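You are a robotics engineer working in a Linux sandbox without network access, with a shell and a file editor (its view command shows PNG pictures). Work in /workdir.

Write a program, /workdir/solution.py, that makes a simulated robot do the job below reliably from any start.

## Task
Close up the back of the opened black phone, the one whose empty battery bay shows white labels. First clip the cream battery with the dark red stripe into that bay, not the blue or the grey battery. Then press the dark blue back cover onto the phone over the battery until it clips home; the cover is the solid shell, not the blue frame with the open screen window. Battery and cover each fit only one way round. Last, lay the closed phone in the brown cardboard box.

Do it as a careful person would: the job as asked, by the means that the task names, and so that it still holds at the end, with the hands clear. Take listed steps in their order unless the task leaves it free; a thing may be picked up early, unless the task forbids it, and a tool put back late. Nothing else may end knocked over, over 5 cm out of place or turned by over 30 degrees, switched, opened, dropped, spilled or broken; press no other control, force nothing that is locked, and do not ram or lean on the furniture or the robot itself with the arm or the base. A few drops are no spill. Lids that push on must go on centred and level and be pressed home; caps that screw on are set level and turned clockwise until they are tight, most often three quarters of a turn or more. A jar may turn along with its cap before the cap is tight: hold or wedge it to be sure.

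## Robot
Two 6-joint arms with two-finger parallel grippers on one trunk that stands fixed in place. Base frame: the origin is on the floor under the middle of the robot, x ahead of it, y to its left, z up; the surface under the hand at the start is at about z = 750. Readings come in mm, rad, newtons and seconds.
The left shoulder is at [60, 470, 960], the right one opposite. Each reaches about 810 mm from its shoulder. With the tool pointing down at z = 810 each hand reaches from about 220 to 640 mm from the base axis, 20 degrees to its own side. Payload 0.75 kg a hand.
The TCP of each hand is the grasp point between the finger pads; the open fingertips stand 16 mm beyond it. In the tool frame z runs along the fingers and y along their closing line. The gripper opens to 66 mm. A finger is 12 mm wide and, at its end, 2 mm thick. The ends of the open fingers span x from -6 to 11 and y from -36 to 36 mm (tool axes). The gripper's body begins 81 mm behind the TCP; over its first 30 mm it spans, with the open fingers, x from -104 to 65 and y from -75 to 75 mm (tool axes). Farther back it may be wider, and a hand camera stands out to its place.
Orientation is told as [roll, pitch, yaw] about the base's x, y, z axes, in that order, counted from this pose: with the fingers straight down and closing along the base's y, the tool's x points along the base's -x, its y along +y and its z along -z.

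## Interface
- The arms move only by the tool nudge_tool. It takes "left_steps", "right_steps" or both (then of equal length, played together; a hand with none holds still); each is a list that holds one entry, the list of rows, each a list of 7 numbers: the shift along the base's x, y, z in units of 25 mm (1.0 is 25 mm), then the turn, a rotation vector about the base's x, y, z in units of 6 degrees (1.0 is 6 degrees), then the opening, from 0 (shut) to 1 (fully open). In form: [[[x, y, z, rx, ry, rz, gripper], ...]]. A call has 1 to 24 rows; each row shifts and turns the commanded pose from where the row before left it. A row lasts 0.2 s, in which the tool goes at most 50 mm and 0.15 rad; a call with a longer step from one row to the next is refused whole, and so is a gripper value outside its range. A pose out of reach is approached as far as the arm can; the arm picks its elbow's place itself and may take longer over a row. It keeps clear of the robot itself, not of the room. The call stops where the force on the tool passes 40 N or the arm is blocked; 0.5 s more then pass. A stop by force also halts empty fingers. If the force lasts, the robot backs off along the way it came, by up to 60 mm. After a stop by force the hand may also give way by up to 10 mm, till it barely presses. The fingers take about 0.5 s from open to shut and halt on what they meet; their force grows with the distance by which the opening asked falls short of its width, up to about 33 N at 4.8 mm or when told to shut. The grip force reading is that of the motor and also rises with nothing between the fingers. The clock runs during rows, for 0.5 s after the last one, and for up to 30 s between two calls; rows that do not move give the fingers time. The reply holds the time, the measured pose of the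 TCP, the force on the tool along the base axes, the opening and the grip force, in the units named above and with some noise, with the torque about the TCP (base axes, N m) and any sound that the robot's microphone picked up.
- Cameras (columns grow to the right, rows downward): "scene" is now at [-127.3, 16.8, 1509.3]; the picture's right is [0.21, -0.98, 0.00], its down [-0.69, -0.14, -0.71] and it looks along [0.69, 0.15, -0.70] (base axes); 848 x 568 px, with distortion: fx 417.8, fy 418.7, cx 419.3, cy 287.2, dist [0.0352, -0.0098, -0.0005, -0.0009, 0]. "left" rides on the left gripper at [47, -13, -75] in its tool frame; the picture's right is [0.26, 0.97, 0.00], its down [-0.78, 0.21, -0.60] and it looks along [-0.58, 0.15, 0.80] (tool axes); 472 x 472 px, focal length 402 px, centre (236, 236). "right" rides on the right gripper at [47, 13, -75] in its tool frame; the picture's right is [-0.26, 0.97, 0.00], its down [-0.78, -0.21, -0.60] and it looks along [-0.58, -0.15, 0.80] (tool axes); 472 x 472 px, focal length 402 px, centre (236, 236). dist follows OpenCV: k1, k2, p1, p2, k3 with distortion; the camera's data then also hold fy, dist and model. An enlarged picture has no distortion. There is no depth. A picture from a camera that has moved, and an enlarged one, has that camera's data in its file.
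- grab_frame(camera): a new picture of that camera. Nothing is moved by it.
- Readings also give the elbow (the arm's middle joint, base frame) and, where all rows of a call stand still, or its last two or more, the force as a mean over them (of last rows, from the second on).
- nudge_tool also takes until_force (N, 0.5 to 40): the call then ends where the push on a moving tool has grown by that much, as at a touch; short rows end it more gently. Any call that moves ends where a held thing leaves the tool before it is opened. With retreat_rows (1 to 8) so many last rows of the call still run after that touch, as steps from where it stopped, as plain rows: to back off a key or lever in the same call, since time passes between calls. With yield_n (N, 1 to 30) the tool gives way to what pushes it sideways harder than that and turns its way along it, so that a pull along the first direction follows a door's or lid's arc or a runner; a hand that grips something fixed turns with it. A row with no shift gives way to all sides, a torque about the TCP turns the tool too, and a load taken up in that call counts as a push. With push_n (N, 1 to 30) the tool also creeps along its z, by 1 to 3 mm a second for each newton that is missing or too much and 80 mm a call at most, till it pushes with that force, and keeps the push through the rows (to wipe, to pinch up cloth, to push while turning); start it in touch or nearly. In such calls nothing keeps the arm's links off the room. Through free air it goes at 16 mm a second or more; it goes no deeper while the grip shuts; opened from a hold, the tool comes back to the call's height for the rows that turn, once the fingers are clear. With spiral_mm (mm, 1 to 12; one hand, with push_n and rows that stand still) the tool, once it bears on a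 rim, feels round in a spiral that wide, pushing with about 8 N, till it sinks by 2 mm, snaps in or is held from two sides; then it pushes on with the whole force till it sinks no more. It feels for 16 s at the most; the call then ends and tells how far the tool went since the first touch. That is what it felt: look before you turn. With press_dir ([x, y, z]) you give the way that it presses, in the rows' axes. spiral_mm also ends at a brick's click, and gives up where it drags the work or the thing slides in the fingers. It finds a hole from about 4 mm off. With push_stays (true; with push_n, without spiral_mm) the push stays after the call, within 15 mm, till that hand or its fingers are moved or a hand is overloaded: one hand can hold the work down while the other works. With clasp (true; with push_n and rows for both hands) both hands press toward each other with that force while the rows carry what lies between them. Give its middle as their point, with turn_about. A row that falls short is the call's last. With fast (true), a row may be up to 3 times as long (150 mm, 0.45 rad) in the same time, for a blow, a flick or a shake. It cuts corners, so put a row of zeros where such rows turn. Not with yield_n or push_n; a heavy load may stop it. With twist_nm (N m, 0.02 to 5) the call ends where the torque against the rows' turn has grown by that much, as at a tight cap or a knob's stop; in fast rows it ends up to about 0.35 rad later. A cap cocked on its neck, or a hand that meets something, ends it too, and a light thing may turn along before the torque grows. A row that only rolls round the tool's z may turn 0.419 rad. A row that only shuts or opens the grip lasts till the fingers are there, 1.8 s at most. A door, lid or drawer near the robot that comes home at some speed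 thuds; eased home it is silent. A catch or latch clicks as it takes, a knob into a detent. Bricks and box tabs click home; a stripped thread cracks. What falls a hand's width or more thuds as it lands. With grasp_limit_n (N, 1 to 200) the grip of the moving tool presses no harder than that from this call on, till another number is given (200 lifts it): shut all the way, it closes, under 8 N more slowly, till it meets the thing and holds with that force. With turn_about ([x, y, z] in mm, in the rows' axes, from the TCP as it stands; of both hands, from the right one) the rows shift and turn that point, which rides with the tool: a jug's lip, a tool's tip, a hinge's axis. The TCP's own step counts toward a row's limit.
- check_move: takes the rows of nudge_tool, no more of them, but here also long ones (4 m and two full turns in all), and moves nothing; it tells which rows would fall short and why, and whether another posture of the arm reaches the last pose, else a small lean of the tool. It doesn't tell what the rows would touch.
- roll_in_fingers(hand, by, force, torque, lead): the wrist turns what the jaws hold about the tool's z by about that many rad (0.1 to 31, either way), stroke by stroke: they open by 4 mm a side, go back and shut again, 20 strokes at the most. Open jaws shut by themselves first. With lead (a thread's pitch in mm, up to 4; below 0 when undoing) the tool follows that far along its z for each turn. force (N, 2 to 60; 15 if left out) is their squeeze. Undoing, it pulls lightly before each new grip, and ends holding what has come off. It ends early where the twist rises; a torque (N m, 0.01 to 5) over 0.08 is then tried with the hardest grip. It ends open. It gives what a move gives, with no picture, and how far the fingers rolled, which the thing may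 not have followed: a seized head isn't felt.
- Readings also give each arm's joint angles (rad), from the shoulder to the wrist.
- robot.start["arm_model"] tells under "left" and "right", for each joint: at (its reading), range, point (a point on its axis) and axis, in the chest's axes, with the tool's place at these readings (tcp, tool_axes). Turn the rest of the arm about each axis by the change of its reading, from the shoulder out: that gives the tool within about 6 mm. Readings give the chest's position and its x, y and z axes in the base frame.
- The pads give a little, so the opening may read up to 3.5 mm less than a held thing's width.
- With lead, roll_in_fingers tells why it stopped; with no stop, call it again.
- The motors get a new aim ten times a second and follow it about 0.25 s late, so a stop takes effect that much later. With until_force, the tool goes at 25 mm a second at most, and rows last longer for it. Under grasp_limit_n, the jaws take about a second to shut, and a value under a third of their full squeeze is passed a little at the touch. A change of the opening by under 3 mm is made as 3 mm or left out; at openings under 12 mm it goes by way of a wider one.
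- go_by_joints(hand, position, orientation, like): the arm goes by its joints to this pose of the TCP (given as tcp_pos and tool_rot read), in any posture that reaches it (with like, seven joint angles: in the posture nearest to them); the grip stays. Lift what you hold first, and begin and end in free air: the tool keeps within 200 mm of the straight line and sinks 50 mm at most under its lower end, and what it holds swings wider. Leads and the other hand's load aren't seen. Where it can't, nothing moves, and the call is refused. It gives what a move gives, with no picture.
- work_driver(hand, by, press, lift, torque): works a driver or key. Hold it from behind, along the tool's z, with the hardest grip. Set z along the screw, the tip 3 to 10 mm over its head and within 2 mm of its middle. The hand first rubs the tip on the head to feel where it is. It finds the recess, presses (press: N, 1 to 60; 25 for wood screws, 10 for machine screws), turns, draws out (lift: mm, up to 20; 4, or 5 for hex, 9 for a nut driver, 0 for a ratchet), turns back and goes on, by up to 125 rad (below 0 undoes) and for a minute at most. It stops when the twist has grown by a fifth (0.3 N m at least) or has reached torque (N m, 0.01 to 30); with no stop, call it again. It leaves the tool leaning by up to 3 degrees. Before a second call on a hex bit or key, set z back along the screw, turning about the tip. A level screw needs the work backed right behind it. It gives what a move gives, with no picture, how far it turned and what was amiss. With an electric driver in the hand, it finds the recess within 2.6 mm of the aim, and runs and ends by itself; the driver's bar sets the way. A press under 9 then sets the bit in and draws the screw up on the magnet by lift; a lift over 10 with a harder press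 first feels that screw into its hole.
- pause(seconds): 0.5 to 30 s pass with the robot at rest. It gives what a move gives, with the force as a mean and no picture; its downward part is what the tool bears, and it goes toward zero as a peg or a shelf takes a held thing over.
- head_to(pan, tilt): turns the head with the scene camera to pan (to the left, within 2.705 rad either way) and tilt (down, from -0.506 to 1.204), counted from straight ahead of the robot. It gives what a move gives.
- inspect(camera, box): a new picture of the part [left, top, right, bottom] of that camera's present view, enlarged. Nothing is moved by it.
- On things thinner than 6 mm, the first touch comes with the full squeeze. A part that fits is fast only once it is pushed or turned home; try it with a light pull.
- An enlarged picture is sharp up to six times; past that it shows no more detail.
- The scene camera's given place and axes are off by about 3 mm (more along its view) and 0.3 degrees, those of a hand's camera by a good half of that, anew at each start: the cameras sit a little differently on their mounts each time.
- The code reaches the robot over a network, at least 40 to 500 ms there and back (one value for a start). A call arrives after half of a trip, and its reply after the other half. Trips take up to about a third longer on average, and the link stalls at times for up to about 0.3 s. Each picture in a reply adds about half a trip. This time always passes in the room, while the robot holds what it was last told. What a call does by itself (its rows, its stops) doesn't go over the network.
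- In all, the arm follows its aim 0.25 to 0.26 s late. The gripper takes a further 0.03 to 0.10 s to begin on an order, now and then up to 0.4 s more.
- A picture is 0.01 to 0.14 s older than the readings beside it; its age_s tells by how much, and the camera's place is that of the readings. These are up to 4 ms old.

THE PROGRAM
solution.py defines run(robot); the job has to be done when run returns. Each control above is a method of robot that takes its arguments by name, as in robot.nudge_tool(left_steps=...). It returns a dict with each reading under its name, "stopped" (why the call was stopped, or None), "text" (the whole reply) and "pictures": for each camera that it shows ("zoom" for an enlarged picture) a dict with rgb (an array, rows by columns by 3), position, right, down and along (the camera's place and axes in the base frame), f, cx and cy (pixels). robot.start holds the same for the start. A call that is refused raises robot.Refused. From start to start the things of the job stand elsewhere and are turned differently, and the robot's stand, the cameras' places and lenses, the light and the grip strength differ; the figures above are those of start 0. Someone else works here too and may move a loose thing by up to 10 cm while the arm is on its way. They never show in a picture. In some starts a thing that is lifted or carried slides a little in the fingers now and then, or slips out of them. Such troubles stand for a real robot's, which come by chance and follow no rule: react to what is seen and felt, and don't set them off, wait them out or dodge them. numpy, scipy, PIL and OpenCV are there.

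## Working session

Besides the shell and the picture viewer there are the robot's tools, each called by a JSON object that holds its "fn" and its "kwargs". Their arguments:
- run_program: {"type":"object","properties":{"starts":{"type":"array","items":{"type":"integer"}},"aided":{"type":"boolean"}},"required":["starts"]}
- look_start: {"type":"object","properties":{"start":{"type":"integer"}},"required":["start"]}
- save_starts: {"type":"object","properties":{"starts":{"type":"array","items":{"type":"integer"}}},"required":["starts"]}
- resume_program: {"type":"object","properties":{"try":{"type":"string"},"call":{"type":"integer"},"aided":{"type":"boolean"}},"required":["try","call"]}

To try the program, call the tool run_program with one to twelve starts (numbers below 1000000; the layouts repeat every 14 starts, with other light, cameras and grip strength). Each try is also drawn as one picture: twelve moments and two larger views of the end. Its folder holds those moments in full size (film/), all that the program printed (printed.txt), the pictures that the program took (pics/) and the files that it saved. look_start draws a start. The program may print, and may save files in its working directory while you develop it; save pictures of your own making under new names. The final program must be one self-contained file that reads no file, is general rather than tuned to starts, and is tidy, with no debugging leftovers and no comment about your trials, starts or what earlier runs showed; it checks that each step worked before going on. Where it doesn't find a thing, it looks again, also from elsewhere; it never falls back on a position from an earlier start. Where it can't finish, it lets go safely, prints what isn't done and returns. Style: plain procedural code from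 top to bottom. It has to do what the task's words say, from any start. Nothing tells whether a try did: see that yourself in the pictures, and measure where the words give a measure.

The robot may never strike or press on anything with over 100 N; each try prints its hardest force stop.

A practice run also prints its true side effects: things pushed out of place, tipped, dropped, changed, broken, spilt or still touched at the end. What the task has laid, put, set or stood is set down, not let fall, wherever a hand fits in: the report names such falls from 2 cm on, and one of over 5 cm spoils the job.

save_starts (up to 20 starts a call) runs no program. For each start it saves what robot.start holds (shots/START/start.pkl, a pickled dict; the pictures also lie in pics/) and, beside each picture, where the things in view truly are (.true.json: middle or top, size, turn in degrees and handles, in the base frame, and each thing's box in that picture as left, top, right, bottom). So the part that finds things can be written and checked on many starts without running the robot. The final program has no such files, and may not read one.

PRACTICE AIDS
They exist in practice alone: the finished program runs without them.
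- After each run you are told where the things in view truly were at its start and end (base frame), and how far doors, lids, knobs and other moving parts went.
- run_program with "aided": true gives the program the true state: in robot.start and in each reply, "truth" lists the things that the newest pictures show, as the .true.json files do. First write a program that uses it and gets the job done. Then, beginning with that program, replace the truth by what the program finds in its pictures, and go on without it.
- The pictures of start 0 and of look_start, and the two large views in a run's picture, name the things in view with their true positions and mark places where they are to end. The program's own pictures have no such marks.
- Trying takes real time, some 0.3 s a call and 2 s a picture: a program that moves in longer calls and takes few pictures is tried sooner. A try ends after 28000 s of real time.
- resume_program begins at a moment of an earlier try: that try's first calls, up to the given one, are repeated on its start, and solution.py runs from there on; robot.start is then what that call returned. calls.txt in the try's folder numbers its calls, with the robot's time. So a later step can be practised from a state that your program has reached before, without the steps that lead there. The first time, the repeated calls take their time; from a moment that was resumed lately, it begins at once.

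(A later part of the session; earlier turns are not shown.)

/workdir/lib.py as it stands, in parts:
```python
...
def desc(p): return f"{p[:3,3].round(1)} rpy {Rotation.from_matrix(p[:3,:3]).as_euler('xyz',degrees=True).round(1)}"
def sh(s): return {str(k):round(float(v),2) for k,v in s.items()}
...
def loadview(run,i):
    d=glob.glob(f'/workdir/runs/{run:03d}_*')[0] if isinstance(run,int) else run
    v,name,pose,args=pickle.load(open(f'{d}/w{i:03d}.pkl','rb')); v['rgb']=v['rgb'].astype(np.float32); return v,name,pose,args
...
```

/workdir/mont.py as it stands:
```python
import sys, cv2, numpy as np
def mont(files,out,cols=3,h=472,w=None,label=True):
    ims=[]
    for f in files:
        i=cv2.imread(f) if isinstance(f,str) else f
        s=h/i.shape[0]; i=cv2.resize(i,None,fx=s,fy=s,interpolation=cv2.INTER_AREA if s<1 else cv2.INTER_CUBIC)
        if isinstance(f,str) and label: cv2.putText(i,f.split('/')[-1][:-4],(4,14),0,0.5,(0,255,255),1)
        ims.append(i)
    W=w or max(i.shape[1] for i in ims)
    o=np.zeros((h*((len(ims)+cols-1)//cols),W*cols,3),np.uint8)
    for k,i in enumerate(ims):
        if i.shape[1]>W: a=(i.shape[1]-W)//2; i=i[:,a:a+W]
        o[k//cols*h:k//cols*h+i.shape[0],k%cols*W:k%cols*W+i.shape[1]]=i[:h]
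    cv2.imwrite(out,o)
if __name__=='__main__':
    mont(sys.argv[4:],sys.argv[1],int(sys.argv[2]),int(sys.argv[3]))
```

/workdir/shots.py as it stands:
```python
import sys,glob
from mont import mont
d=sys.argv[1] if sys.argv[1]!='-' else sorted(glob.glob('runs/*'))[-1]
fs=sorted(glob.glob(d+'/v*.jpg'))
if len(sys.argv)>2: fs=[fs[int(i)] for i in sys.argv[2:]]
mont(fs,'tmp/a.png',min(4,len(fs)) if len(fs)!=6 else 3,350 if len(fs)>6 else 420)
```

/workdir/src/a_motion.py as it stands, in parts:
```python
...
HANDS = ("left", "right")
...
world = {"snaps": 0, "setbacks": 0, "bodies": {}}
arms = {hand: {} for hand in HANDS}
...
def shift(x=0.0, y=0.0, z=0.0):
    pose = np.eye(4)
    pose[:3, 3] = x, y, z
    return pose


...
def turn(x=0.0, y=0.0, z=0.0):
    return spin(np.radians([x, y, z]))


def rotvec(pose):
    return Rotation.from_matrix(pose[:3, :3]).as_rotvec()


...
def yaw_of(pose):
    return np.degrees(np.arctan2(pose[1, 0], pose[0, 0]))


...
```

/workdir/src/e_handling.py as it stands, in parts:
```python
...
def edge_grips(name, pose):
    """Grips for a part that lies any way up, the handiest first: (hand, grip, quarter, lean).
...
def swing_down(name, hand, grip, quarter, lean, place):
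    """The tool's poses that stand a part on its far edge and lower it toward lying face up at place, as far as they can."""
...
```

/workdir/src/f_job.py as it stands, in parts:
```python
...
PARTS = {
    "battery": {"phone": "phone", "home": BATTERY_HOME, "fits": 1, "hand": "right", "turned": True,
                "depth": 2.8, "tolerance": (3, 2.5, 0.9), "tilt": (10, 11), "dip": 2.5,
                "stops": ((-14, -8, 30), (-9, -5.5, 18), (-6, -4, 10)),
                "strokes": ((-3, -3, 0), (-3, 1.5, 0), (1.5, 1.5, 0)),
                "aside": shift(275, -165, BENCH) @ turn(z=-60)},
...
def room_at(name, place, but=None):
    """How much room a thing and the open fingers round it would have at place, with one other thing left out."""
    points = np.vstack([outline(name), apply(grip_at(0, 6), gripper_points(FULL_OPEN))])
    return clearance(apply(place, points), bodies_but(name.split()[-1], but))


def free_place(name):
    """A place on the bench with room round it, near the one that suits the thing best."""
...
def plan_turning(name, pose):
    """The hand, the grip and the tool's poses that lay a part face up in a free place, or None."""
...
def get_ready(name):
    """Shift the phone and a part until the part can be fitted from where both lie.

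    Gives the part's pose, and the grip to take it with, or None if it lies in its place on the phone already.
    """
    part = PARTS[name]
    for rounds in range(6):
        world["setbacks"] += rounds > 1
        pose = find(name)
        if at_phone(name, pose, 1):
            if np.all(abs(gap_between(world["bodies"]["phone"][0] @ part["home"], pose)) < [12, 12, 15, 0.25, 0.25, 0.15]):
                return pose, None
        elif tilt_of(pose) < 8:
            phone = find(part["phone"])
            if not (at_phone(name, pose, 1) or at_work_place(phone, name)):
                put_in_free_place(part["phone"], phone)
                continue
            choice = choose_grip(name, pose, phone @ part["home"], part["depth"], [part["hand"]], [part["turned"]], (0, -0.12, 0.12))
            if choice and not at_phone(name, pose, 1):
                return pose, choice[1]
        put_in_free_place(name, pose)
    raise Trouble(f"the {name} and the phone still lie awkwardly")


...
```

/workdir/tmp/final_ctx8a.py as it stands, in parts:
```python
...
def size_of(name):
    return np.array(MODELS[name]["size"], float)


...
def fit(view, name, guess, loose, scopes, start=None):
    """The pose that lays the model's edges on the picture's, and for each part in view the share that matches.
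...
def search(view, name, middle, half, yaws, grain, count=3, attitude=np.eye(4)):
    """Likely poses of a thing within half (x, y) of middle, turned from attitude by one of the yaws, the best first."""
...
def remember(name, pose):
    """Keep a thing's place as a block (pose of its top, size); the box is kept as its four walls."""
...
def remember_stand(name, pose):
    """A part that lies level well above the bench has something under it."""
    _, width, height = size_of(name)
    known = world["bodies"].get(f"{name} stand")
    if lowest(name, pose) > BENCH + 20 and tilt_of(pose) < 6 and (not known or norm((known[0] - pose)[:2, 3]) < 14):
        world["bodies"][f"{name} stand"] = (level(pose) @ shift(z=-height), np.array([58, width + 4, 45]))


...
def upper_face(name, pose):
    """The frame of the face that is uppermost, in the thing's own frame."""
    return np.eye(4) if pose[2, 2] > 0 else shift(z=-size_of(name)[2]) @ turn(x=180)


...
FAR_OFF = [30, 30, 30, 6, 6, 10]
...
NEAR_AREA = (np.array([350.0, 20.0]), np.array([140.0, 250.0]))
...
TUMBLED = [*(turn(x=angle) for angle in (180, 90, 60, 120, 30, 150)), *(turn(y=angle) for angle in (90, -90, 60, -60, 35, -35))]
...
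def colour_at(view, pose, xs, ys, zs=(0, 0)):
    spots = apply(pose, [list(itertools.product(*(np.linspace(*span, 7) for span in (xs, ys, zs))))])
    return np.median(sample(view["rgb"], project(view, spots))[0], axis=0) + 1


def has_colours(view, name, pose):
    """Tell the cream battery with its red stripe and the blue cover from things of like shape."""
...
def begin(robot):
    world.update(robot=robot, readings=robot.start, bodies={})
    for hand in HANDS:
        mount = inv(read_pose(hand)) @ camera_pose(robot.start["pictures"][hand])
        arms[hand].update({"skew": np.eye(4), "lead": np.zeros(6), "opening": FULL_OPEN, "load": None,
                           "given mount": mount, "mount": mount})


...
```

```bash
cd /workdir && awk '/FORCED/{c++} c>=1' runs/049_start60/out.txt | grep -v "stops so far" | cut -c1-190 | head -32; grep -h "left the tool" runs/04[0-8]*/out.txt runs/03*/out.txt | grep Trouble | grep -v FORCED | sed 's/; the comm.*//' | cut -c24-120 | sort | uniq -c | sort -rn | head -20
```

```text
Trouble while trying to clip the battery into the phone: FORCED the held thing left the tool
   TRUTH phone[269, -32, 756] yaw -91 tilt 1 battery[301, -91, 776] yaw -41 tilt 25 cover[350, 150, 781] yaw 0 tilt 0
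KEPT trouble call 92
  [31] #113 battery [304.  -90.2 784.9] rpy [  3.7 -14.8 -40.5] body:0.72 cap:0.88 stripe:1.00 
  [32] #116 battery [303.  -91.  778.8] rpy [  7.2 -26.2 -44.2] body:1.00 cap:1.00 stripe:1.00 TRUE [301, -91] top 791 yaw -41 tilt 25
  [33] #116 plain phone [276.6 -31.1 750.2] rpy [  0.1   0.1 -90.5] body:0.95 
   lay out battery right [ 265. -180.  755.] rpy [  0.   0. -60.] [-15.9   0.   10.6]
  [34] #119 battery [303.5 -88.2 781.6] rpy [  7.8 -26.4 -44.6] body:1.00 cap:1.00 stripe:1.00 
  [35] #121 battery [302.4 -87.9 780.9] rpy [  7.7 -26.5 -44.5] body:1.00 cap:1.00 stripe:1.00 
   # 122 230.6 None ["right hand out of reach, approached as far as the arm can: row 3 (row 3: the arm would meet the robot's body; short by 4.0 mm and 0.0 rad)"]
  [36] #123 battery [302.3 -87.8 780.7] rpy [  7.8 -26.4 -44.5] body:1.00 cap:1.00 stripe:1.00 
   # 124 231.8 None ["right hand out of reach, approached as far as the arm can: row 1 (row 1: the arm would meet the robot's body; short by 4.0 mm and 0.0 rad)"]
  [37] #125 battery [302.3 -87.8 780.8] rpy [  7.8 -26.3 -44.5] body:1.00 cap:1.00 stripe:1.00 
   miss [  4.3   6.  -13.6]
  [38] #128 battery [302.7 -87.9 780.8] rpy [  7.7 -26.4 -44.5] body:1.00 cap:1.00 stripe:1.00 
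   # 129 236.3 None ["right hand out of reach, approached as far as the arm can: row 3 (row 3: the arm would meet the robot's body; short by 4.0 mm and 0.0 rad)"]
  [39] #130 battery [302.5 -87.9 780.7] rpy [  7.7 -26.5 -44.5] body:1.00 cap:1.00 stripe:1.00 
   # 131 237.5 None ["right hand out of reach, approached as far as the arm can: row 1 (row 1: the arm would meet the robot's body; short by 3.0 mm and 0.0 rad)"]
  [40] #132 battery [302.4 -88.  780.7] rpy [  7.6 -26.2 -44.4] body:1.00 cap:1.00 stripe:1.00 
   miss [  3.8   4.1 -14. ]
  [41] #135 battery [302.8 -87.7 780.9] rpy [  7.9 -26.2 -44.4] body:1.00 cap:1.00 stripe:1.00 
   # 136 242.1 None ["right hand out of reach, approached as far as the arm can: row 3 (row 3: the arm would meet the robot's body; short by 4.0 mm and 0.0 rad)"]
  [42] #137 battery [302.5 -87.9 780.5] rpy [  7.7 -26.4 -44.5] body:1.00 cap:1.00 stripe:1.00 
   # 138 243.3 None ["right hand out of reach, approached as far as the arm can: row 1 (row 1: the arm would meet the robot's body; short by 5.0 mm and 0.0 rad)"]
  [43] #139 battery [302.6 -87.9 780.5] rpy [  7.6 -26.4 -44.5] body:1.00 cap:1.00 stripe:1.00 
   miss [  3.9   4.3 -13. ]
  [44] #142 battery [302.7 -88.  781. ] rpy [  7.8 -26.2 -44.4] body:1.00 cap:1.00 stripe:1.00 
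   # 143 248.1 None ["right hand out of reach, approached as far as the arm can: row 3 (row 3: the arm would meet the robot's body; short by 5.0 mm and 0.0 rad)"]
  [45] #144 battery [302.4 -87.9 780.8] rpy [  7.7 -26.4 -44.5] body:1.00 cap:1.00 stripe:1.00 
   # 145 249.2 None ["right hand out of reach, approached as far as the arm can: row 1 (row 1: the arm would meet the robot's body; short by 4.0 mm and 0.0 rad)"]
  [46] #146 battery [302.3 -87.9 780.7] rpy [  7.7 -26.5 -44.5] body:1.00 cap:1.00 stripe:1.00 
   miss [  3.6   5.4 -14.3]
      5  clip the battery into the phone: the right arm was stopped: stopped in row 4 (right hand): the h
      3  press the back cover home: the left arm was stopped: stopped in row 10 (left hand): the held thi
      3  lay the phone in the box: the right arm was stopped: stopped in row 4 (right hand): the held thi
      2  press the back cover home: the left arm was stopped: stopped in row 14 (left hand): the held thi
      2  press the back cover home: the left arm was stopped: stopped in row 11 (left hand): the held thi
      2  lay the phone in the box: the right arm was stopped: stopped in row 7 (right hand): the held thi
      2  clip the battery into the phone: the right arm was stopped: stopped in row 12 (right hand): the 
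      2  clip the battery into the phone: the right arm was stopped: stopped in row 1 (right hand): the h
      1  right arm was stopped: stopped in row 1 (right hand): the held thing left the tool
      1  press the back cover home: the left arm was stopped: stopped in row 5 (left hand): the held thin
      1  press the back cover home: the left arm was stopped: stopped in row 3 (left hand): the held thin
      1  press the back cover home: the left arm was stopped: stopped in row 15 (left hand): the held thi
      1  lay the phone in the box: the right arm was stopped: stopped in row 9 (right hand): the held thi
      1  lay the phone in the box: the right arm was stopped: stopped in row 8 (right hand): the held thi
      1  lay the phone in the box: the right arm was stopped: stopped in row 5 (right hand): the held thi
      1  lay the phone in the box: the right arm was stopped: stopped in row 14 (right hand): the held th
      1  lay the phone in the box: the left arm was stopped: stopped in row 4 (left hand): the held thing
      1  lay the phone in the box: the left arm was stopped: stopped in row 1 (left hand): the held thing
      1  clip the battery into the phone: the right arm was stopped: stopped in row 8 (right hand): the h
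      1  clip the battery into the phone: the right arm was stopped: stopped in row 6 (right hand): the h
```

```bash
cd /workdir; grep -l check_move mains/*.py runs/*/solution.py | head; cat src/b_vision.py
```

```text
mains/probe.py
runs/034_start12/solution.py


# ---------------------------------------------------------------- what things look like

# An edge's tint weighs red, green and blue so that the inner side of the edge comes out higher.
TINTS = np.array([[-1 / 3] * 3, [1 / 3] * 3, [0.5, 0.5, -1], [-0.8, -0.5, 1], [0.7, 0.5, -1.1],
                  [0, -1, 0], [0.8, 0, -0.8]])
DARK, LIGHT, CREAM, BLUE, WINDOW, RED, BROWN = range(7)
BAY = (-5.0, 49.0, -17.5, 17.5)


def rim(x0, x1, y0, y1, radius, z, gap=2.0):
    """Points round a rounded rectangle: a row holds a point, its outward normal and its tangent."""
    corners = np.array([(x1 - radius, y1 - radius), (x0 + radius, y1 - radius),
                        (x0 + radius, y0 + radius), (x1 - radius, y0 + radius)])
    rows = []
    for index, (first, last) in enumerate(zip(corners, np.roll(corners, -1, axis=0))):
        side = np.pi / 2 * (index + 1)
        count = int(round(norm(last - first) / gap))
        spots = [(first, side - np.pi / 12 * step) for step in (5, 3, 1) if radius]
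        spots += [(first + (step + 1) / (count + 1) * (last - first), side) for step in range(count)]
        for spot, angle in spots:
            cos, sin = np.cos(angle), np.sin(angle)
            rows.append([spot[0] + radius * cos, spot[1] + radius * sin, z, cos, sin, 0, -sin, cos, 0])
    return np.array(rows)


def stroke(first, last, normal):
    """Rows like those of rim for a straight edge."""
    way = np.subtract(last, first)
    return np.array([[*(first + part * way), *normal, *way / norm(way)] for part in np.linspace(0.1, 0.9, 12)])


def facing(edge, x=None, but_x=None):
    """The part of a rim whose normal has (x) or has not (but_x) this x component."""
    return edge[abs(edge[:, 3] - x) < 0.5] if x else edge[abs(edge[:, 3] - but_x) > 0.5]


def model_of(size, *edges):
    """Each edge is (part, when it shows, tint, rim). The origin is the middle of the top face."""
    rows = np.vstack([edge[3] for edge in edges])
    part, shows, tint = (np.concatenate([[edge[field]] * len(edge[3]) for edge in edges]) for field in range(3))
    rows[:, 5] += (shows == "upper") * 1.0 - np.isin(shows, ("lower", "glossy wall"))
    return {"size": size, "points": rows[:, :3], "normals": rows[:, 3:6], "tangents": rows[:, 6:],
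            "part": part, "shows": shows, "tint": tint}


PHONE_BODY = [("body", "upper", DARK, rim(-57, 57, -23.5, 23.5, 6.3, 0)),
              ("body", "glossy wall", DARK, rim(-57, 57, -23.5, 23.5, 6.3, -10))]
BATTERY_MARKS = [("stripe", "always", RED, rim(-23.22, 25.3, -15.56, -6.37, 0, 0)),
                 ("cap", "always", LIGHT, facing(rim(-24.13, 26.5, -16.9, 16.9, 0, 0), x=-1))]
BATTERY_FACES = [edge for outline, face, z in (("upper", "above", -0.4), ("lower", "below", -4.6)) for edge in (
    ("body", outline, CREAM, facing(rim(-24.1, 26.3, -16.8, 16.8, 0, z), but_x=-1)),
    ("cap", outline, DARK, facing(rim(-26.4, 26.3, -16.8, 16.8, 0, z, 3), x=-1)),
    ("cap", face, LIGHT, facing(rim(-24.1, 26.3, -16.8, 16.8, 0, z, 3), x=-1)))]
BATTERY_CORNERS = [(part, shows, tint, stroke((x, 16.8 * side, -1), (x, 16.8 * side, -4), (np.sign(x), side * out, 0))[::3])
                   for side in (-1, 1) for part, shows, tint, x, out in (
                       ("body", "corner", CREAM, 26.3, 1), ("cap", "corner", DARK, -26.4, 1))]
COVER = [("body", "upper", BLUE, rim(-59.26, 59.26, -25.73, 25.73, 8.2, 0.45)),
         ("body", "lower", BLUE, rim(-59.13, 59.13, -25.6, 25.6, 8.1, -7.7)),
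         *[("windows", shows, WINDOW, rim(*window, z)) for shows, z in (("front", 0), ("back", -0.65))
           for window in ((-52.93, -27.2, -19.78, 3.87, 5.3), (-52.91, -29.21, 12.52, 21.34, 3.2))]]
BATTERY_HOME = shift(22, 0, -0.2)
COVER_HOME = shift(0, 0, 1.5)
MODELS = {
    "phone": model_of(
        (114, 47, 10.5), *PHONE_BODY,
        ("bay", "bay wall", DARK, rim(*BAY, 0, 0)),
        ("label", "bay floor", LIGHT, rim(25.9, 46.1, -15.1, 15.1, 0, -5.7)),
        ("plates", "bay floor", LIGHT, rim(5, 22.1, 1.45, 15.05, 0, -5.7, 3)),
        ("plates", "bay floor", LIGHT, rim(5, 22.1, -15.05, -1.45, 0, -5.7, 3))),
    "plain phone": model_of((114, 47, 10.5), *PHONE_BODY),
    "loaded phone": model_of(
        (114, 47, 10.5), *PHONE_BODY,
        *[(part, shows, tint, rows + np.r_[BATTERY_HOME[:3, 3], np.zeros(6)]) for part, shows, tint, rows in BATTERY_MARKS],
        ("battery", "always", CREAM, facing(rim(-4.5, 48.5, -17, 17, 0, -0.4), but_x=-1))),
    "battery": model_of(
        (53, 34, 5), *BATTERY_MARKS,
        ("body", "upper", CREAM, facing(rim(-26.5, 26.26, -16.83, 16.93, 0, -1.5), but_x=-1)),
        ("body", "lower", CREAM, facing(rim(-26.5, 26.26, -16.83, 16.93, 0, -3.9), but_x=-1))),
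    "tumbled battery": model_of((53, 34, 5), *BATTERY_FACES, *BATTERY_CORNERS),
    "cover": model_of((119, 51.5, 7), *COVER),
    "closed phone": model_of((119, 51.5, 12), *COVER),
    "box": model_of(
        (200, 170, 60),
        ("body", "upper", BROWN, rim(-100, 100, -85, 85, 0, 0, 5)),
        ("body", "lower", BROWN, rim(-100, 100, -85, 85, 0, -60, 5))),
    "open fingers": model_of((12, 71, 0), *[edge for side in (-1, 1) for edge in (
        ("tips", "always", DARK, stroke((8.1, 33 * side, 16.4), (-1.67, 33 * side, 16.4), (0, -side, 1))),
        ("insides", "always", DARK, stroke((-1.67, 33 * side, 16.4), (-9.02, 35.1 * side, -3.6), (0, -side, 0))),
        ("outsides", "always", DARK, stroke((8.1, 35.5 * side, 16.4), (12, 44.6 * side, -3.6), (0, side, 0))))]),
}


def corners_of(size, margin=0.0):
    length, width, height = size
    return np.array([[x * (length / 2 + margin), y * (width / 2 + margin), z]
                     for x in (-1, 1) for y in (-1, 1) for z in (margin, -height)])


def size_of(name):
    return np.array(MODELS[name]["size"], float)


def finger_corners(side, opening, margin=0.0):
    """Corners of a finger's last 60 mm, in the tool's frame."""
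    inner = opening / 2 - margin
    return np.array([[x, side * y, z] for z, xs, ys in (
        (16.4 + margin, (-1.7 - margin, 8.1 + margin), (inner, inner + 2.5 + 2 * margin)),
        (-43.6, (-24 - margin, 20 + margin), (inner, inner + 30 + 2 * margin))) for x in xs for y in ys])


# ---------------------------------------------------------------- pictures

def camera_pose(picture):
    pose = shift(*picture["position"])
    pose[:3, :3] = Rotation.from_matrix(np.transpose([picture[axis] for axis in ("right", "down", "along")])).as_matrix()
    return pose


def view_of(picture, pose):
    rgb = picture["rgb"].astype(np.float32)
    return {"rgb": rgb, "pose": pose, "f": picture["f"], "centre": np.array([picture["cx"], picture["cy"]]),
            "hidden": np.zeros(rgb.shape[:2], np.uint8)}


def project(view, points):
    local = apply(inv(view["pose"]), points)
    return view["centre"] + view["f"] * local[..., :2] / np.maximum(local[..., 2:], 1.0)


def on_plane(view, points, height):
    """Where the lines of sight through the points meet the level plane at this height (x, y)."""
    sight = view["pose"][:3, 3] - points
    return (points + sight * (height - points[:, 2:]) / sight[:, 2:])[:, :2]


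def sample(image, pixels, outside=0):
    """The image's values at an array of pixel places that has two leading axes."""
    places = (pixels - 0.5).astype(np.float32)
    return cv2.remap(image, places[..., 0], places[..., 1], cv2.INTER_LINEAR,
                     borderMode=cv2.BORDER_CONSTANT, borderValue=(outside,) * 3)


def hide(view, corners):
    """Mark the part of the picture that the body with these corners covers."""
    cv2.fillConvexPoly(view["hidden"], cv2.convexHull(project(view, corners).astype(np.int32)), 255)


def showing(view, model, pose):
    """Which of the model's edge points can be seen, as far as the thing's own shape goes."""
    points, shows = model["points"], model["shows"]
    sight = apply(inv(pose), view["pose"][:3, 3]) - points
    shares = sight * model["normals"] / norm(sight, axis=1, keepdims=True)
    toward, above = shares[:, 0] + shares[:, 1], sight[:, 2] / norm(sight, axis=1)
    x, y, _ = (points - sight * points[:, 2:] / sight[:, 2:]).T
    through_bay = (x > BAY[0] + 0.7) & (x < BAY[1] - 0.7) & (abs(y) < BAY[3] - 0.7)
    rules = {"upper": toward * above < 0, "lower": toward * np.sign(above) > 0.02, "corner": shares[:, 0] * shares[:, 1] < 0,
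             "above": above > 0.15, "below": above < -0.15, "front": toward > 0.02, "back": toward < 0,
             "glossy wall": toward > 0.25, "bay wall": toward < -0.12, "bay floor": through_bay}
    return np.select([shows == rule for rule in rules], list(rules.values()), True)


def find_edges(view, points, tangents, normals, tints, scope):
    """Search scope mm to both sides of each edge point for a step in its tint.

    Gives the normals of the planes of sight through the steps, which points are in view, and which have a step.
    """
    pixels = project(view, points)
    along = project(view, points + 0.5 * tangents) - pixels
    along /= norm(along, axis=1, keepdims=True) + 1e-9
    across = along[:, ::-1] * [-1, 1]
    across *= np.sign(np.sum(across * (project(view, points + 0.5 * normals) - pixels), axis=1, keepdims=True))
    span = max(2.0, scope * view["f"] / np.median(norm(points - view["pose"][:3, 3], axis=1)))
    steps = np.arange(-span - 4, span + 4.01, 0.5)
    line = pixels[:, None] + steps[:, None] * across[:, None]
    colours = np.mean([sample(view["rgb"], line + side * along[:, None]) for side in range(-2, 3)], axis=0)
    slopes = -2 * ndimage.gaussian_filter1d(colours, 1.6, axis=1, order=1)
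    slope = np.einsum("nsc,nc->ns", slopes, TINTS[tints])
    slope = np.where(tints[:, None] == WINDOW, np.maximum(slope, abs(slopes.mean(axis=2)) / 2), slope)
    slope, steps = slope[:, 7:-7], steps[7:-7]
    peaks = (slope[:, 1:-1] > slope[:, :-2]) & (slope[:, 1:-1] >= slope[:, 2:])
    merit = np.where(peaks, slope[:, 1:-1], 0) * np.exp(-0.5 * (steps[1:-1] / span) ** 2)
    best = merit.argmax(axis=1) + 1
    before, peak, after = (slope[np.arange(len(points)), best + step] for step in (-1, 0, 1))
    offset = steps[best] + np.clip(0.25 * (before - after) / np.minimum(before - 2 * peak + after, -1e-6), -0.5, 0.5)
    rays = np.c_[(pixels + offset[:, None] * across - view["centre"]) / view["f"], np.ones(len(points))]
    planes = np.cross(rays, np.c_[along, np.zeros(len(points))]) @ view["pose"][:3, :3].T
    in_view = sample(view["hidden"], line[:, [0, len(line[0]) // 2, -1]], outside=255).max(axis=1) == 0
    return planes / (norm(planes, axis=1, keepdims=True) + 1e-9), in_view, in_view & (merit.max(axis=1) > 0) & (peak > 2.5)


def fit(view, name, guess, loose, scopes, start=None):
    """The pose that lays the model's edges on the picture's, and for each part in view the share that matches.

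    loose tells how far off the guess may be: mm along and degrees about the thing's own axes.
    """
    model, pose, eye = MODELS[name], guess if start is None else start, view["pose"][:3, 3]
    axes = np.kron(np.eye(2), guess[:3, :3])
    stiffness = axes / np.r_[loose[:3], np.radians(loose[3:])] ** 2 @ axes.T
    grain = norm(guess[:3, 3] - eye) / view["f"]
    for scope in scopes:
        planes, in_view, found = find_edges(view, apply(pose, model["points"]), model["tangents"] @ pose[:3, :3].T,
                                            model["normals"] @ pose[:3, :3].T, model["tint"], scope)
        in_view &= showing(view, model, pose)
        found &= in_view
        scale = max(scope / 3, 0.5 * grain)
        for _ in range(5):
            points = apply(pose, model["points"])
            misses = np.sum(planes * (points - eye), axis=1)
            weights = found / (scale ** 2 + misses ** 2) / 4
            jacobian = np.c_[planes, np.cross(points - pose[:3, 3], planes)]
            step = np.linalg.solve(jacobian.T * weights @ jacobian + stiffness,
                                   stiffness @ gap_between(guess, pose) - jacobian.T @ (weights * misses))
            pose = placed(pose[:3, 3] + step[:3], spin(step[3:]) @ pose)
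    matched = found & (abs(misses) < max(0.35, grain, scopes[-1] / 2))
    shares = {}
    for part in set(model["part"]):
        visible = in_view[model["part"] == part].sum()
        if part == "body" or visible >= 12:
            shares[part] = matched[model["part"] == part].sum() / max(20 if part == "body" else 1, visible)
    return pose, shares


def search(view, name, middle, half, yaws, grain, count=3, attitude=np.eye(4)):
    """Likely poses of a thing within half (x, y) of middle, turned from attitude by one of the yaws, the best first."""
    model = MODELS[name]
    border = int(np.ceil((norm(model["size"][:2]) / 2 + model["size"][2] * 1.2) / grain))
    inner = np.ceil(np.divide(half, grain)).astype(int)
    xs, ys = (middle[axis] + grain * np.arange(-inner[axis] - border, inner[axis] + border + 1) for axis in (0, 1))
    pixels = project(view, np.stack(np.broadcast_arrays(xs[:, None], ys, middle[2]), axis=-1))
    blur = 0.5 * grain * view["f"] / norm(middle - view["pose"][:3, 3])
    plane = cv2.GaussianBlur(sample(cv2.GaussianBlur(view["rgb"], (0, 0), blur), pixels), (0, 0), 0.7)
    clear = cv2.erode((sample(view["hidden"], pixels, outside=255) == 0).astype(np.uint8), np.ones((5, 5)))
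    responses = {}
    for tint in set(model["tint"]):
        dx, dy = np.gradient(plane @ TINTS[tint].astype(np.float32))
        for way in range(24):
            drop = -dx * np.cos(way * np.pi / 12) - dy * np.sin(way * np.pi / 12)
            response = np.clip(drop / (np.hypot(dx, dy) + 4), 0, 1) ** 3
            responses[tint, way] = cv2.dilate(np.where(clear, response, 0.15).astype(np.float32), np.ones((2, 2)))
    scores = np.zeros((len(yaws), *(2 * inner + 1)), np.float32)
    for score, yaw in zip(scores, yaws):
        pose = shift(*middle) @ turn(z=yaw) @ attitude
        seen = showing(view, model, pose)
        points, ahead, beside = (on_plane(view, apply(pose, (model["points"] + step)[seen]), middle[2])
                                 for step in (0, model["tangents"], model["normals"]))
        across = (ahead - points)[:, ::-1] * [-1, 1]
        across *= np.sign(np.sum(across * (beside - points), axis=1, keepdims=True))
        cells = np.rint((points - middle[:2]) / grain + 0.5)
        ways = np.rint(np.arctan2(across[:, 1], across[:, 0]) * 12 / np.pi).astype(int) % 24
        for (row, column), tint, way in zip(np.clip(cells.astype(int) + border, 0, 2 * border), model["tint"][seen], ways):
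            score += responses[tint, way][row:row + score.shape[0], column:column + score.shape[1]]
        score /= seen.sum()
    peaks = np.argwhere(scores == ndimage.maximum_filter(scores, (5, 9, 9), mode="nearest"))
    peaks = peaks[np.argsort(-scores[tuple(peaks.T)])[:count]]
    return [shift(xs[row + border], ys[column + border], middle[2]) @ turn(z=yaws[index]) @ attitude
            for index, row, column in peaks]
```

```bash
cd /workdir && python3 shots.py runs/049_start59 53 54 55 56 59 60
```

```text
(no output)
```

View /workdir/tmp/a.png

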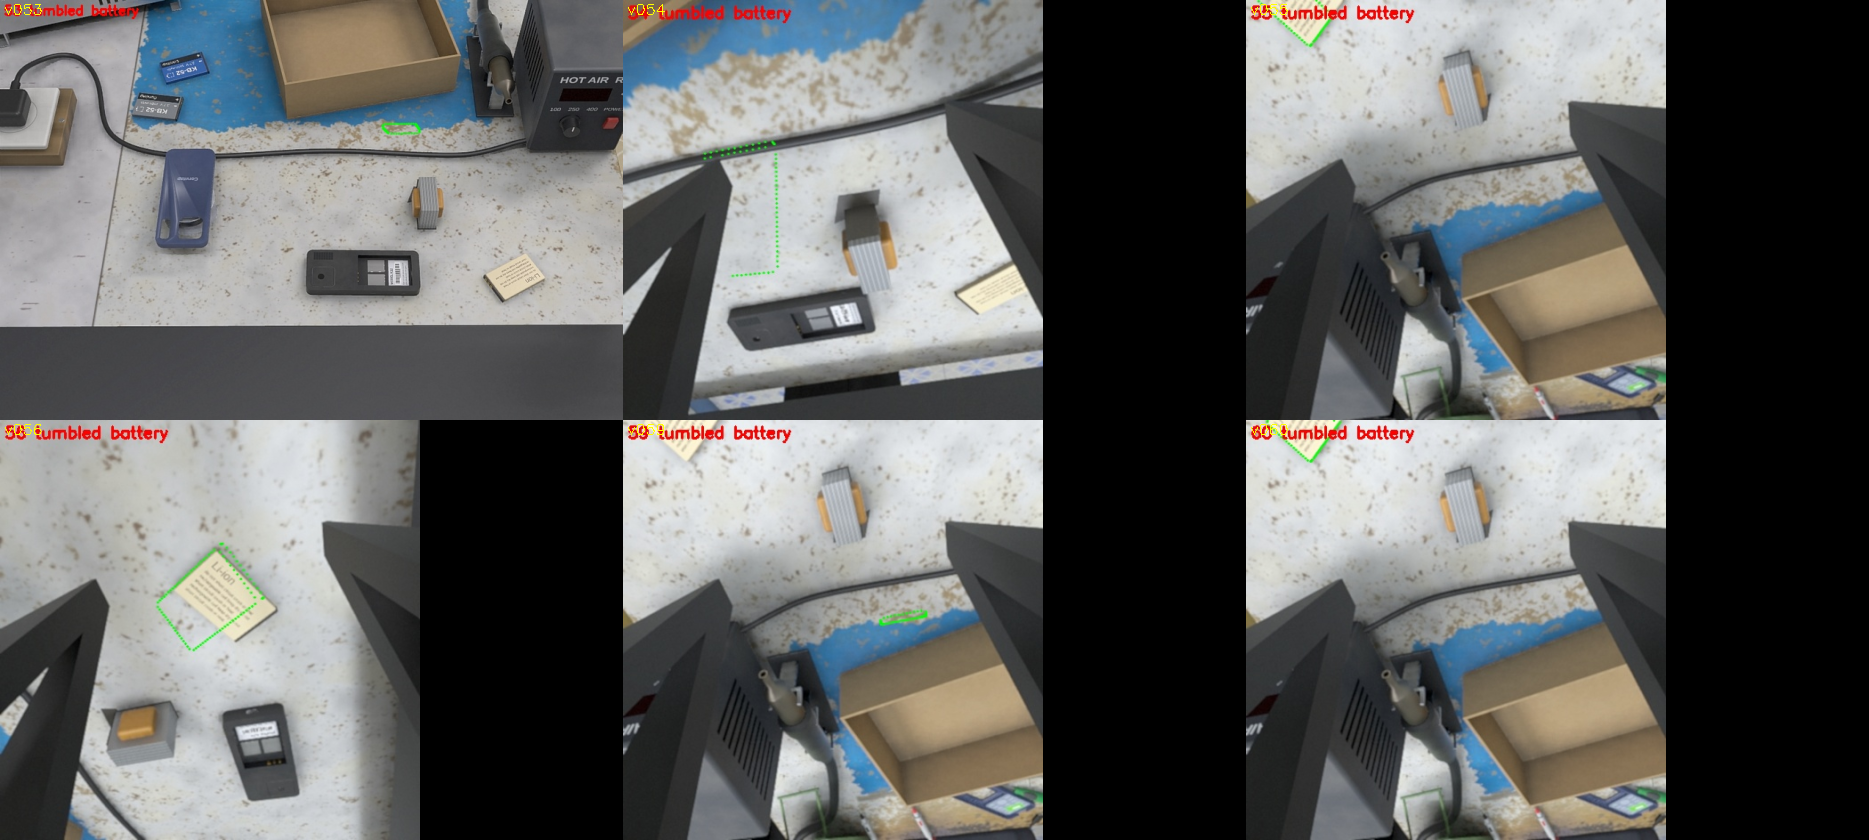

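```bash
cd /workdir && head -30 t_tum.py; cat lib.py | head -30; cat t_swing2.py | head -40
```

```text
from lib import *
def log(*a): pass
T=shift(344,-63,767)@turn(z=3)@turn(x=-90)@shift(z=2.5)
ims=[]
for i in range(6):
    v,_,_,_=loadview(37,i)
    if i<2: p,s=fit(v,'tumbled battery',T,FAR_OFF,(5,4,3,2,1.2,.8,.8))
    else: p,s=locate(v,'tumbled battery',T,NEAR_BY,25)
    print(i,desc(p),sh(s)); im=draw(v,[('tumbled battery',p)]); c=project(v,p[:3,3]).astype(int); r=int(45*v['f']/norm(p[:3,3]-v['pose'][:3,3]))
    im=cv2.resize(cv2.getRectSubPix(im,(2*r,2*r),tuple(map(float,c))),(400,400),interpolation=cv2.INTER_CUBIC); ims.append(im)
cv2.imwrite('tmp/a.png',np.vstack([np.hstack(ims[:3]),np.hstack(ims[3:])]))
def note(v,n,p,s,*a,**k): print('   ',desc(p),sh(s))
v=loadview(37,0)[0]
for n in ('battery','tumbled battery'):
    t=time.time(); p=spot(v,n,NEAR_AREA); print(n,p is not None and desc(p),time.time()-t)
for att in TUMBLED:
    for g in search(v,'tumbled battery',np.array([*NEAR_AREA[0],772]),NEAR_AREA[1],np.arange(0,360,4),2,4,att):
        p,s=fit(v,'tumbled battery',g,FAR_OFF,(4,3,2,1.2,.8,.8))
        if merit_of(s)>.55: print(desc(att)[14:],desc(p),sh(s),colour_at(v,p,(-18,24),(-15,15),(-4,-1)),has_colours(v,'tumbled battery',p))
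import glob,numpy as np,cv2,pickle,json,time
exec(''.join(open(f).read() for f in sorted(glob.glob('/workdir/src/[a-y]_*.py'))))
from mont import mont
np.set_printoptions(suppress=True,linewidth=200,precision=2)
def draw(view,items,gamma=.8,hidden=False):
    im=(255*(view['rgb'][...,::-1]/255.)**gamma).astype(np.uint8).copy()
    if hidden: im[view['hidden']>0,2]=120
    for name,pose in items:
        m=MODELS[name]; s=showing(view,m,pose)
        for a in project(view,apply(pose,m['points'][s])): cv2.circle(im,(int(a[0]*4-2),int(a[1]*4-2)),3,(0,255,0),-1,cv2.LINE_AA,2)
    return im
def desc(p): return f"{p[:3,3].round(1)} rpy {Rotation.from_matrix(p[:3,:3]).as_euler('xyz',degrees=True).round(1)}"
def sh(s): return {str(k):round(float(v),2) for k,v in s.items()}
def loadpic(f):
    j=json.load(open(f[:-4]+'.json')); j['rgb']=cv2.imread(f)[...,::-1].copy(); return j
def loadview(run,i):
    d=glob.glob(f'/workdir/runs/{run:03d}_*')[0] if isinstance(run,int) else run
    v,name,pose,args=pickle.load(open(f'{d}/w{i:03d}.pkl','rb')); v['rgb']=v['rgb'].astype(np.float32); return v,name,pose,args
def note(v,n,p,s,*a,**k): print('   ',desc(p),sh(s))
def log(*a): pass
def keep(*a,**k): pass
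from lib import *
class R: pass
r=R(); r.start=pickle.load(open(f'shots/12/start.pkl','rb')); begin(r)
print({h:np.array(r.start['arm_model'][h]['range']).round(2).tolist() for h in HANDS})
def setup():
    world['bodies']={}
    for n,p in (('battery',shift(350,-100,790)),('cover',shift(350,150,784))): remember(n,p); remember_stand(n,p)
    remember('phone',shift(275,-20,760.5)@turn(z=-90)); remember('box',shift(535,0,810)@turn(z=96))
name='battery'
for xy,yaw in (((285,-130),-60),((285,-130),120),((350,-170),0),((350,-40),30)):
    setup(); pose=shift(*xy,0)@turn(z=yaw)@turn(x=180); pose=shift(z=BENCH-lowest(name,pose))@pose; remember(name,pose)
    G=edge_grips(name,pose); print(xy,[(g[0],g[2],round(g[3])) for g in G])
    for hand,grip,q,lean in G:
        ok=[]
        for x,y,yaw in itertools.product((275,310,350),(-220,-165,170,230),range(0,360,30)):
            place=shift(x,y,755)@turn(z=yaw)
            t=swing_down(name,hand,grip,q,lean,place)
            if t: ok.append((x,y,yaw,len(t)))
        print('  ',hand,q,ok[:14])
```

```bash
cd /workdir && cat > t59.py <<'EOF'
from lib import *
class R: pass
r=R(); r.start=pickle.load(open(f'shots/12/start.pkl','rb')); begin(r)
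a,w,m,kw=pickle.load(open(glob.glob('runs/049_start59/state_*_241.pkl')[0],'rb'))
r.start['arm_model']=m
for h in HANDS: arms[h].update(a[h])
world.update(w); world['setbacks']=0
print({k:(b[0][:3,3].round(),round(yaw_of(b[0]))) for k,b in world['bodies'].items()})
print('skew',{h:np.degrees(rotvec(arms[h]['skew'])) for h in HANDS})
for i in (36,46):
    v,n,pose,_=loadview('runs/049_start59',i); print(desc(pose))
    remember('battery',pose)
    G=edge_grips('battery',pose); print([(g[0],g[2],round(g[3])) for g in G]); print(plan_turning('battery',pose) is not None)
ideal=free_place('battery')@upper_face('battery',pose); print(desc(ideal),[(g[0],g[2],round(g[3])) for g in edge_grips('battery',ideal)],plan_turning('battery',ideal) is not None)
v=loadview('runs/049_start59',53)[0]
for att in TUMBLED[:1]:
    for g in search(v,'tumbled battery',np.array([*NEAR_AREA[0],772]),NEAR_AREA[1],np.arange(0,360,4),2,10,att):
        p,s=fit(v,'tumbled battery',g,FAR_OFF,(4,3,2,1.2,.8,.8))
        print(desc(g),desc(p),sh(s),colour_at(v,p,(-18,24),(-15,15),(-4,-1)),has_colours(v,'tumbled battery',p))
EOF
python3 t59.py
```

```text
{'battery stand': (array([349., -96., 785.]), 0), 'cover': (array([352., 152., 779.]), 0), 'cover stand': (array([352., 152., 772.]), 0), 'box end -1': (array([ 606., -121.,  803.]), 103), 'box side -1': (array([665.,  -8., 803.]), 103), 'box end 1': (array([563.,  70., 803.]), 103), 'box side 1': (array([504., -44., 804.]), 103), 'phone': (array([274., -24., 760.]), -90), 'battery': (array([ 270., -180.,  750.]), -60)}
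skew {'left': array([0., 0., 0.]), 'right': array([0.12, 0.59, 2.06])}
[ 277.  -173.6  749.4] rpy [178.6   0.8 -65.1]
[('right', 0, 141), ('right', 0, 141)]
False
[ 271.9 -179.1  750. ] rpy [177.7   1.  -59.8]
[('right', 0, 141), ('right', 0, 141)]
False
[ 270. -180.  750.] rpy [180.   0. -60.] [('right', 0, 140), ('right', 0, 140), ('right', 270, 140)] True
[ 256. -176.  772.] rpy [180.   0. -60.] [ 278.3 -184.4  734.2] rpy [178.3  -1.5 -60.8] {'cap': 1.0, 'body': 1.0} [216.   198.32 163.62] True
[474. 196. 772.] rpy [-180.    0. -100.] [481.1 198.7 763.2] rpy [177.6   1.5 -96.6] {'cap': 0.38, 'body': 1.0} [ 94.33  96.84 101.23] False
[474. 196. 772.] rpy [180.   0.  80.] [497.8 202.8 743.4] rpy [-179.9   -0.1   82.2] {'cap': 1.0, 'body': 0.94} [ 96.65  99.72 104.88] False
[ 258. -178.  772.] rpy [-180.    0.  120.] [ 284.6 -189.   725.6] rpy [178.8  -2.  120.4] {'cap': 0.62, 'body': 1.0} [215.04 197.82 162.64] True
[480. 188. 772.] rpy [180.   0.   4.] [483.2 190.4 768.8] rpy [174.   -4.6   5.2] {'cap': 0.35, 'body': 0.32} [ 66.03  97.96 107.12] False
[482. 188. 772.] rpy [ 180.    0. -176.] [497.6 194.7 752.8] rpy [ 177.4    2.1 -173.2] {'cap': 0.35, 'body': 0.35} [ 69.9   98.3  106.17] False
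[338. -98. 772.] rpy [180.   0.   0.] [338.  -98.5 768.4] rpy [176.6   2.8  -3.8] {'cap': 0.73, 'body': 0.38} [110.91 102.59  96.64] True
[338. -96. 772.] rpy [180.   0.  -4.] [ 358.9 -101.3  737.1] rpy [-178.2   -0.7    1.3] {'cap': 0.73, 'body': 0.39} [113.45 105.22  99.9 ] True
[384. 198. 772.] rpy [ 180.    0. -176.] [382.5 196.  774.7] rpy [176.4   0.8 179.9] {'cap': 0.73, 'body': 0.35} [157.19 155.7  149.73] False
[436.  30. 772.] rpy [180.   0.   4.] [430.7  30.4 777.2] rpy [-178.8    3.3    6.5] {'cap': 0.58, 'body': 0.2} [142.69 137.28 132.32] False
```

```bash
cd /workdir && cat > t_sw3.py <<'EOF'
from lib import *
import sys
class R: pass
r=R(); r.start=pickle.load(open(f'shots/12/start.pkl','rb')); begin(r)
def setup(dx,dy,name):
    world['bodies']={}
    for n,p in (('battery',shift(350+dx,-100+dy,790)),('cover',shift(350+dx,150+dy,784))):
        remember_stand(n,p)
        if name=='battery' and n=='cover': remember(n,p)
    remember('phone',shift(275,-25,760.5)@turn(z=-90)); remember('box',shift(535,0,810)@turn(z=96))
name=sys.argv[1]
for dx,dy in ((0,0),(0,-50)):
    setup(dx,dy,name); print('layout',dx,dy,free_place(name)[:2,3])
    seen={}
    for x,y in itertools.product((270,290,310),(-220,-180,-140) if name=='battery' else (130,170,220)):
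        row=[]
        for yaw in range(-180,180,30):
            pose=shift(x,y,750)@turn(z=yaw)@turn(x=180)
            if room_at(name,pose@upper_face(name,pose))<5: row.append('   .   '); continue
            G=edge_grips(name,pose); row.append(''.join(sorted({g[0][0]+str(g[2]//90) for g in G}))[:7].ljust(7))
            for g in G: seen[(g[0],g[2],round(g[1][1,1]),round(g[1][0,1]))]=g
        print(x,y,'|'.join(row))
    for k,(hand,grip,q,lean) in seen.items():
        if hand!=PARTS[name]['hand']: continue
        ok=[]; t0=time.time()
        for x,y,yaw in itertools.product((270,295,320),(-220,-180,-140) if name=='battery' else (130,170,220),range(-180,180,30)):
            place=shift(x,y,750+size_of(name)[2])@turn(z=yaw)
            t=swing_down(name,hand,grip,q,lean,place) if room_at(name,place)>5 else []
            if len(t)>=3: ok.append(f'{x},{y},{yaw}:{len(t)}')
        print('  ',k,round(time.time()-t0,1),' '.join(ok[:12]))
EOF
python3 t_sw3.py battery; python3 t_sw3.py cover
```

```text
layout 0 0 [ 265. -180.]
270 -220 r2     |r2r3   |r3     |r3     |r0r3   |r0     |r0     |r0r1   |r1     |r1     |r1r2   |r2     
270 -180 r2     |r3     |r2r3   |r3     |r0r3   |r0r3   |r0     |r1     |r0r1   |r1     |r1r2   |r1r2   
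270 -140        |r3     |       |       |r0r3   |r0     |       |r1     |       |   .   |r1r2   |r2     
290 -220 r1r2r3 |r2r3   |r3     |l2r0r2r|r0r3   |r0     |r0r1r3 |r0r1   |r1     |l0r0r1r|r1r2   |r2     
290 -180 r2r3   |r3     |r2r3   |r0r3   |r0     |r0r3   |r0r1   |r1     |r0r1   |r1r2   |r2     |r1r2   
290 -140 r3     |r3     |       |r0     |   .   |   .   |r1     |r1     |       |   .   |   .   |   .   
310 -220 r1r2r3 |r2r3   |r2r3   |r0r2r3 |r0r3   |r0     |r0r1r3 |r0r1   |r0r1   |r0r1r2 |r1r2   |r2     
310 -180 r2r3   |r3     |r3     |r0r3   |r0     |r0r3   |r0r1   |r1     |r1     |r1r2   |r2     |r1r2   
310 -140    .   |   .   |   .   |   .   |   .   |   .   |   .   |   .   |   .   |   .   |   .   |   .   
   ('right', 180, 1, 0) 2.1 295,-220,90:5 295,-180,90:5
   ('right', 180, -1, 0) 0.7 
   ('right', 270, 0, -1) 1.1 
   ('right', 270, 0, 1) 0.7 
   ('right', 0, -1, 0) 2.1 295,-220,-90:5 295,-180,-90:5 295,-140,-90:5
   ('right', 0, 1, 0) 0.7 
   ('right', 90, 0, 1) 1.1 
   ('right', 90, 0, -1) 0.7 
layout 0 -50 [ 265. -215.]
270 -220 r2     |r3     |r3     |       |r0r3   |r0r3   |r0     |r1     |r1     |       |r1r2   |r1r2   
270 -180        |r3     |       |   .   |   .   |       |       |r1     |       |   .   |   .   |       
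270 -140        |       |   .   |   .   |   .   |       |       |       |   .   |   .   |   .   |       
290 -220 r2r3   |r3     |r3     |r0     |r0     |r0r3   |r0r1   |r1     |r1     |r2     |r2     |r1r2   
290 -180    .   |r3     |   .   |   .   |   .   |   .   |   .   |r1     |   .   |   .   |   .   |   .   
290 -140    .   |   .   |   .   |   .   |   .   |   .   |   .   |   .   |   .   |   .   |   .   |   .   
310 -220    .   |r3     |r3     |r0     |r0     |   .   |   .   |r1     |r1     |r2     |r2     |   .   
310 -180    .   |   .   |   .   |   .   |   .   |   .   |   .   |   .   |   .   |   .   |   .   |   .   
310 -140    .   |   .   |   .   |   .   |   .   |   .   |   .   |   .   |   .   |   .   |   .   |   .   
   ('right', 180, -1, 0) 0.4 
   ('right', 270, 0, -1) 0.6 
   ('right', 270, 0, 1) 0.4 
   ('right', 0, -1, 0) 1.0 295,-220,-90:5
   ('right', 0, 1, 0) 0.4 
   ('right', 90, 0, 1) 0.6 
   ('right', 90, 0, -1) 0.4 
   ('right', 180, 1, 0) 0.9 295,-220,90:5
layout 0 0 [260. 200.]
270 130    .   |   .   |   .   |   .   |   .   |   .   |   .   |   .   |   .   |   .   |   .   |   .   
270 170    .   |   .   |   .   |   .   |   .   |   .   |   .   |   .   |   .   |   .   |   .   |   .   
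270 220        |l2     |l2     |       |   .   |       |       |l0     |l0     |       |   .   |       
290 130    .   |   .   |   .   |   .   |   .   |   .   |   .   |   .   |   .   |   .   |   .   |   .   
290 170    .   |   .   |   .   |   .   |   .   |   .   |   .   |   .   |   .   |   .   |   .   |   .   
290 220        |l2     |l2     |l2     |   .   |   .   |       |l0     |l0     |l0     |   .   |   .   
310 130    .   |   .   |   .   |   .   |   .   |   .   |   .   |   .   |   .   |   .   |   .   |   .   
310 170    .   |   .   |   .   |   .   |   .   |   .   |   .   |   .   |   .   |   .   |   .   |   .   
310 220    .   |   .   |l2     |   .   |   .   |   .   |   .   |   .   |l0     |   .   |   .   |   .   
   ('left', 180, 1, 0) 0.6 270,220,-180:7 270,220,-150:8 270,220,-120:8 270,220,150:6 295,220,-180:7
   ('left', 180, -1, 0) 0.4 270,220,-180:6 270,220,-150:6 270,220,-120:6 270,220,150:6
   ('left', 0, -1, 0) 0.6 270,220,-30:6 270,220,0:7 270,220,30:8 270,220,60:8 295,220,0:7
   ('left', 0, 1, 0) 0.4 270,220,-30:6 270,220,0:6 270,220,30:6 270,220,60:6
layout 0 -50 [260. 190.]
270 130    .   |   .   |   .   |   .   |   .   |   .   |   .   |   .   |   .   |   .   |   .   |   .   
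270 170        |l2     |l2     |       |   .   |       |       |l0     |l0     |       |   .   |       
270 220 l2     |l2     |l2     |       |l0     |       |l0     |l0     |l0     |       |l2     |       
290 130    .   |   .   |   .   |   .   |   .   |   .   |   .   |   .   |   .   |   .   |   .   |   .   
290 170        |l2     |l2     |l2     |   .   |   .   |       |l0     |l0     |l0     |   .   |   .   
290 220 l2     |l2     |l2     |l2     |l0     |       |l0     |l0     |l0     |l0     |l2     |       
310 130    .   |   .   |   .   |   .   |   .   |   .   |   .   |   .   |   .   |   .   |   .   |   .   
310 170    .   |   .   |l2     |   .   |   .   |   .   |   .   |   .   |l0     |   .   |   .   |   .   
310 220 l2     |l2     |l2     |l2     |       |       |l0     |l0     |l0     |l0     |       |       
   ('left', 180, 1, 0) 2.2 270,170,-180:7 270,170,-150:8 270,170,-120:8 270,220,-180:8 270,220,-150:8 270,220,-120:8 270,220,150:6 295,170,-180:7 295,220,-180:8 295,220,90:6 320,220,-60:3 320,220,-30:3
   ('left', 180, -1, 0) 1.2 270,170,-180:6 270,170,-150:6 270,170,-120:6 270,220,-180:6 270,220,-150:6 270,220,-120:6 270,220,120:4 270,220,150:6 295,220,-90:6 295,220,90:6 320,220,-60:3 320,220,60:3
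   ('left', 0, -1, 0) 2.2 270,170,0:7 270,170,30:8 270,170,60:8 270,220,-30:6 270,220,0:8 270,220,30:8 270,220,60:8 295,170,0:7 295,220,-90:6 295,220,0:8 320,220,-180:4 320,220,-150:3
   ('left', 0, 1, 0) 1.2 270,170,0:6 270,170,30:6 270,170,60:6 270,220,-60:4 270,220,-30:6 270,220,0:6 270,220,30:6 270,220,60:6 295,220,-90:6 295,220,90:6 320,220,-120:3 320,220,120:3
```

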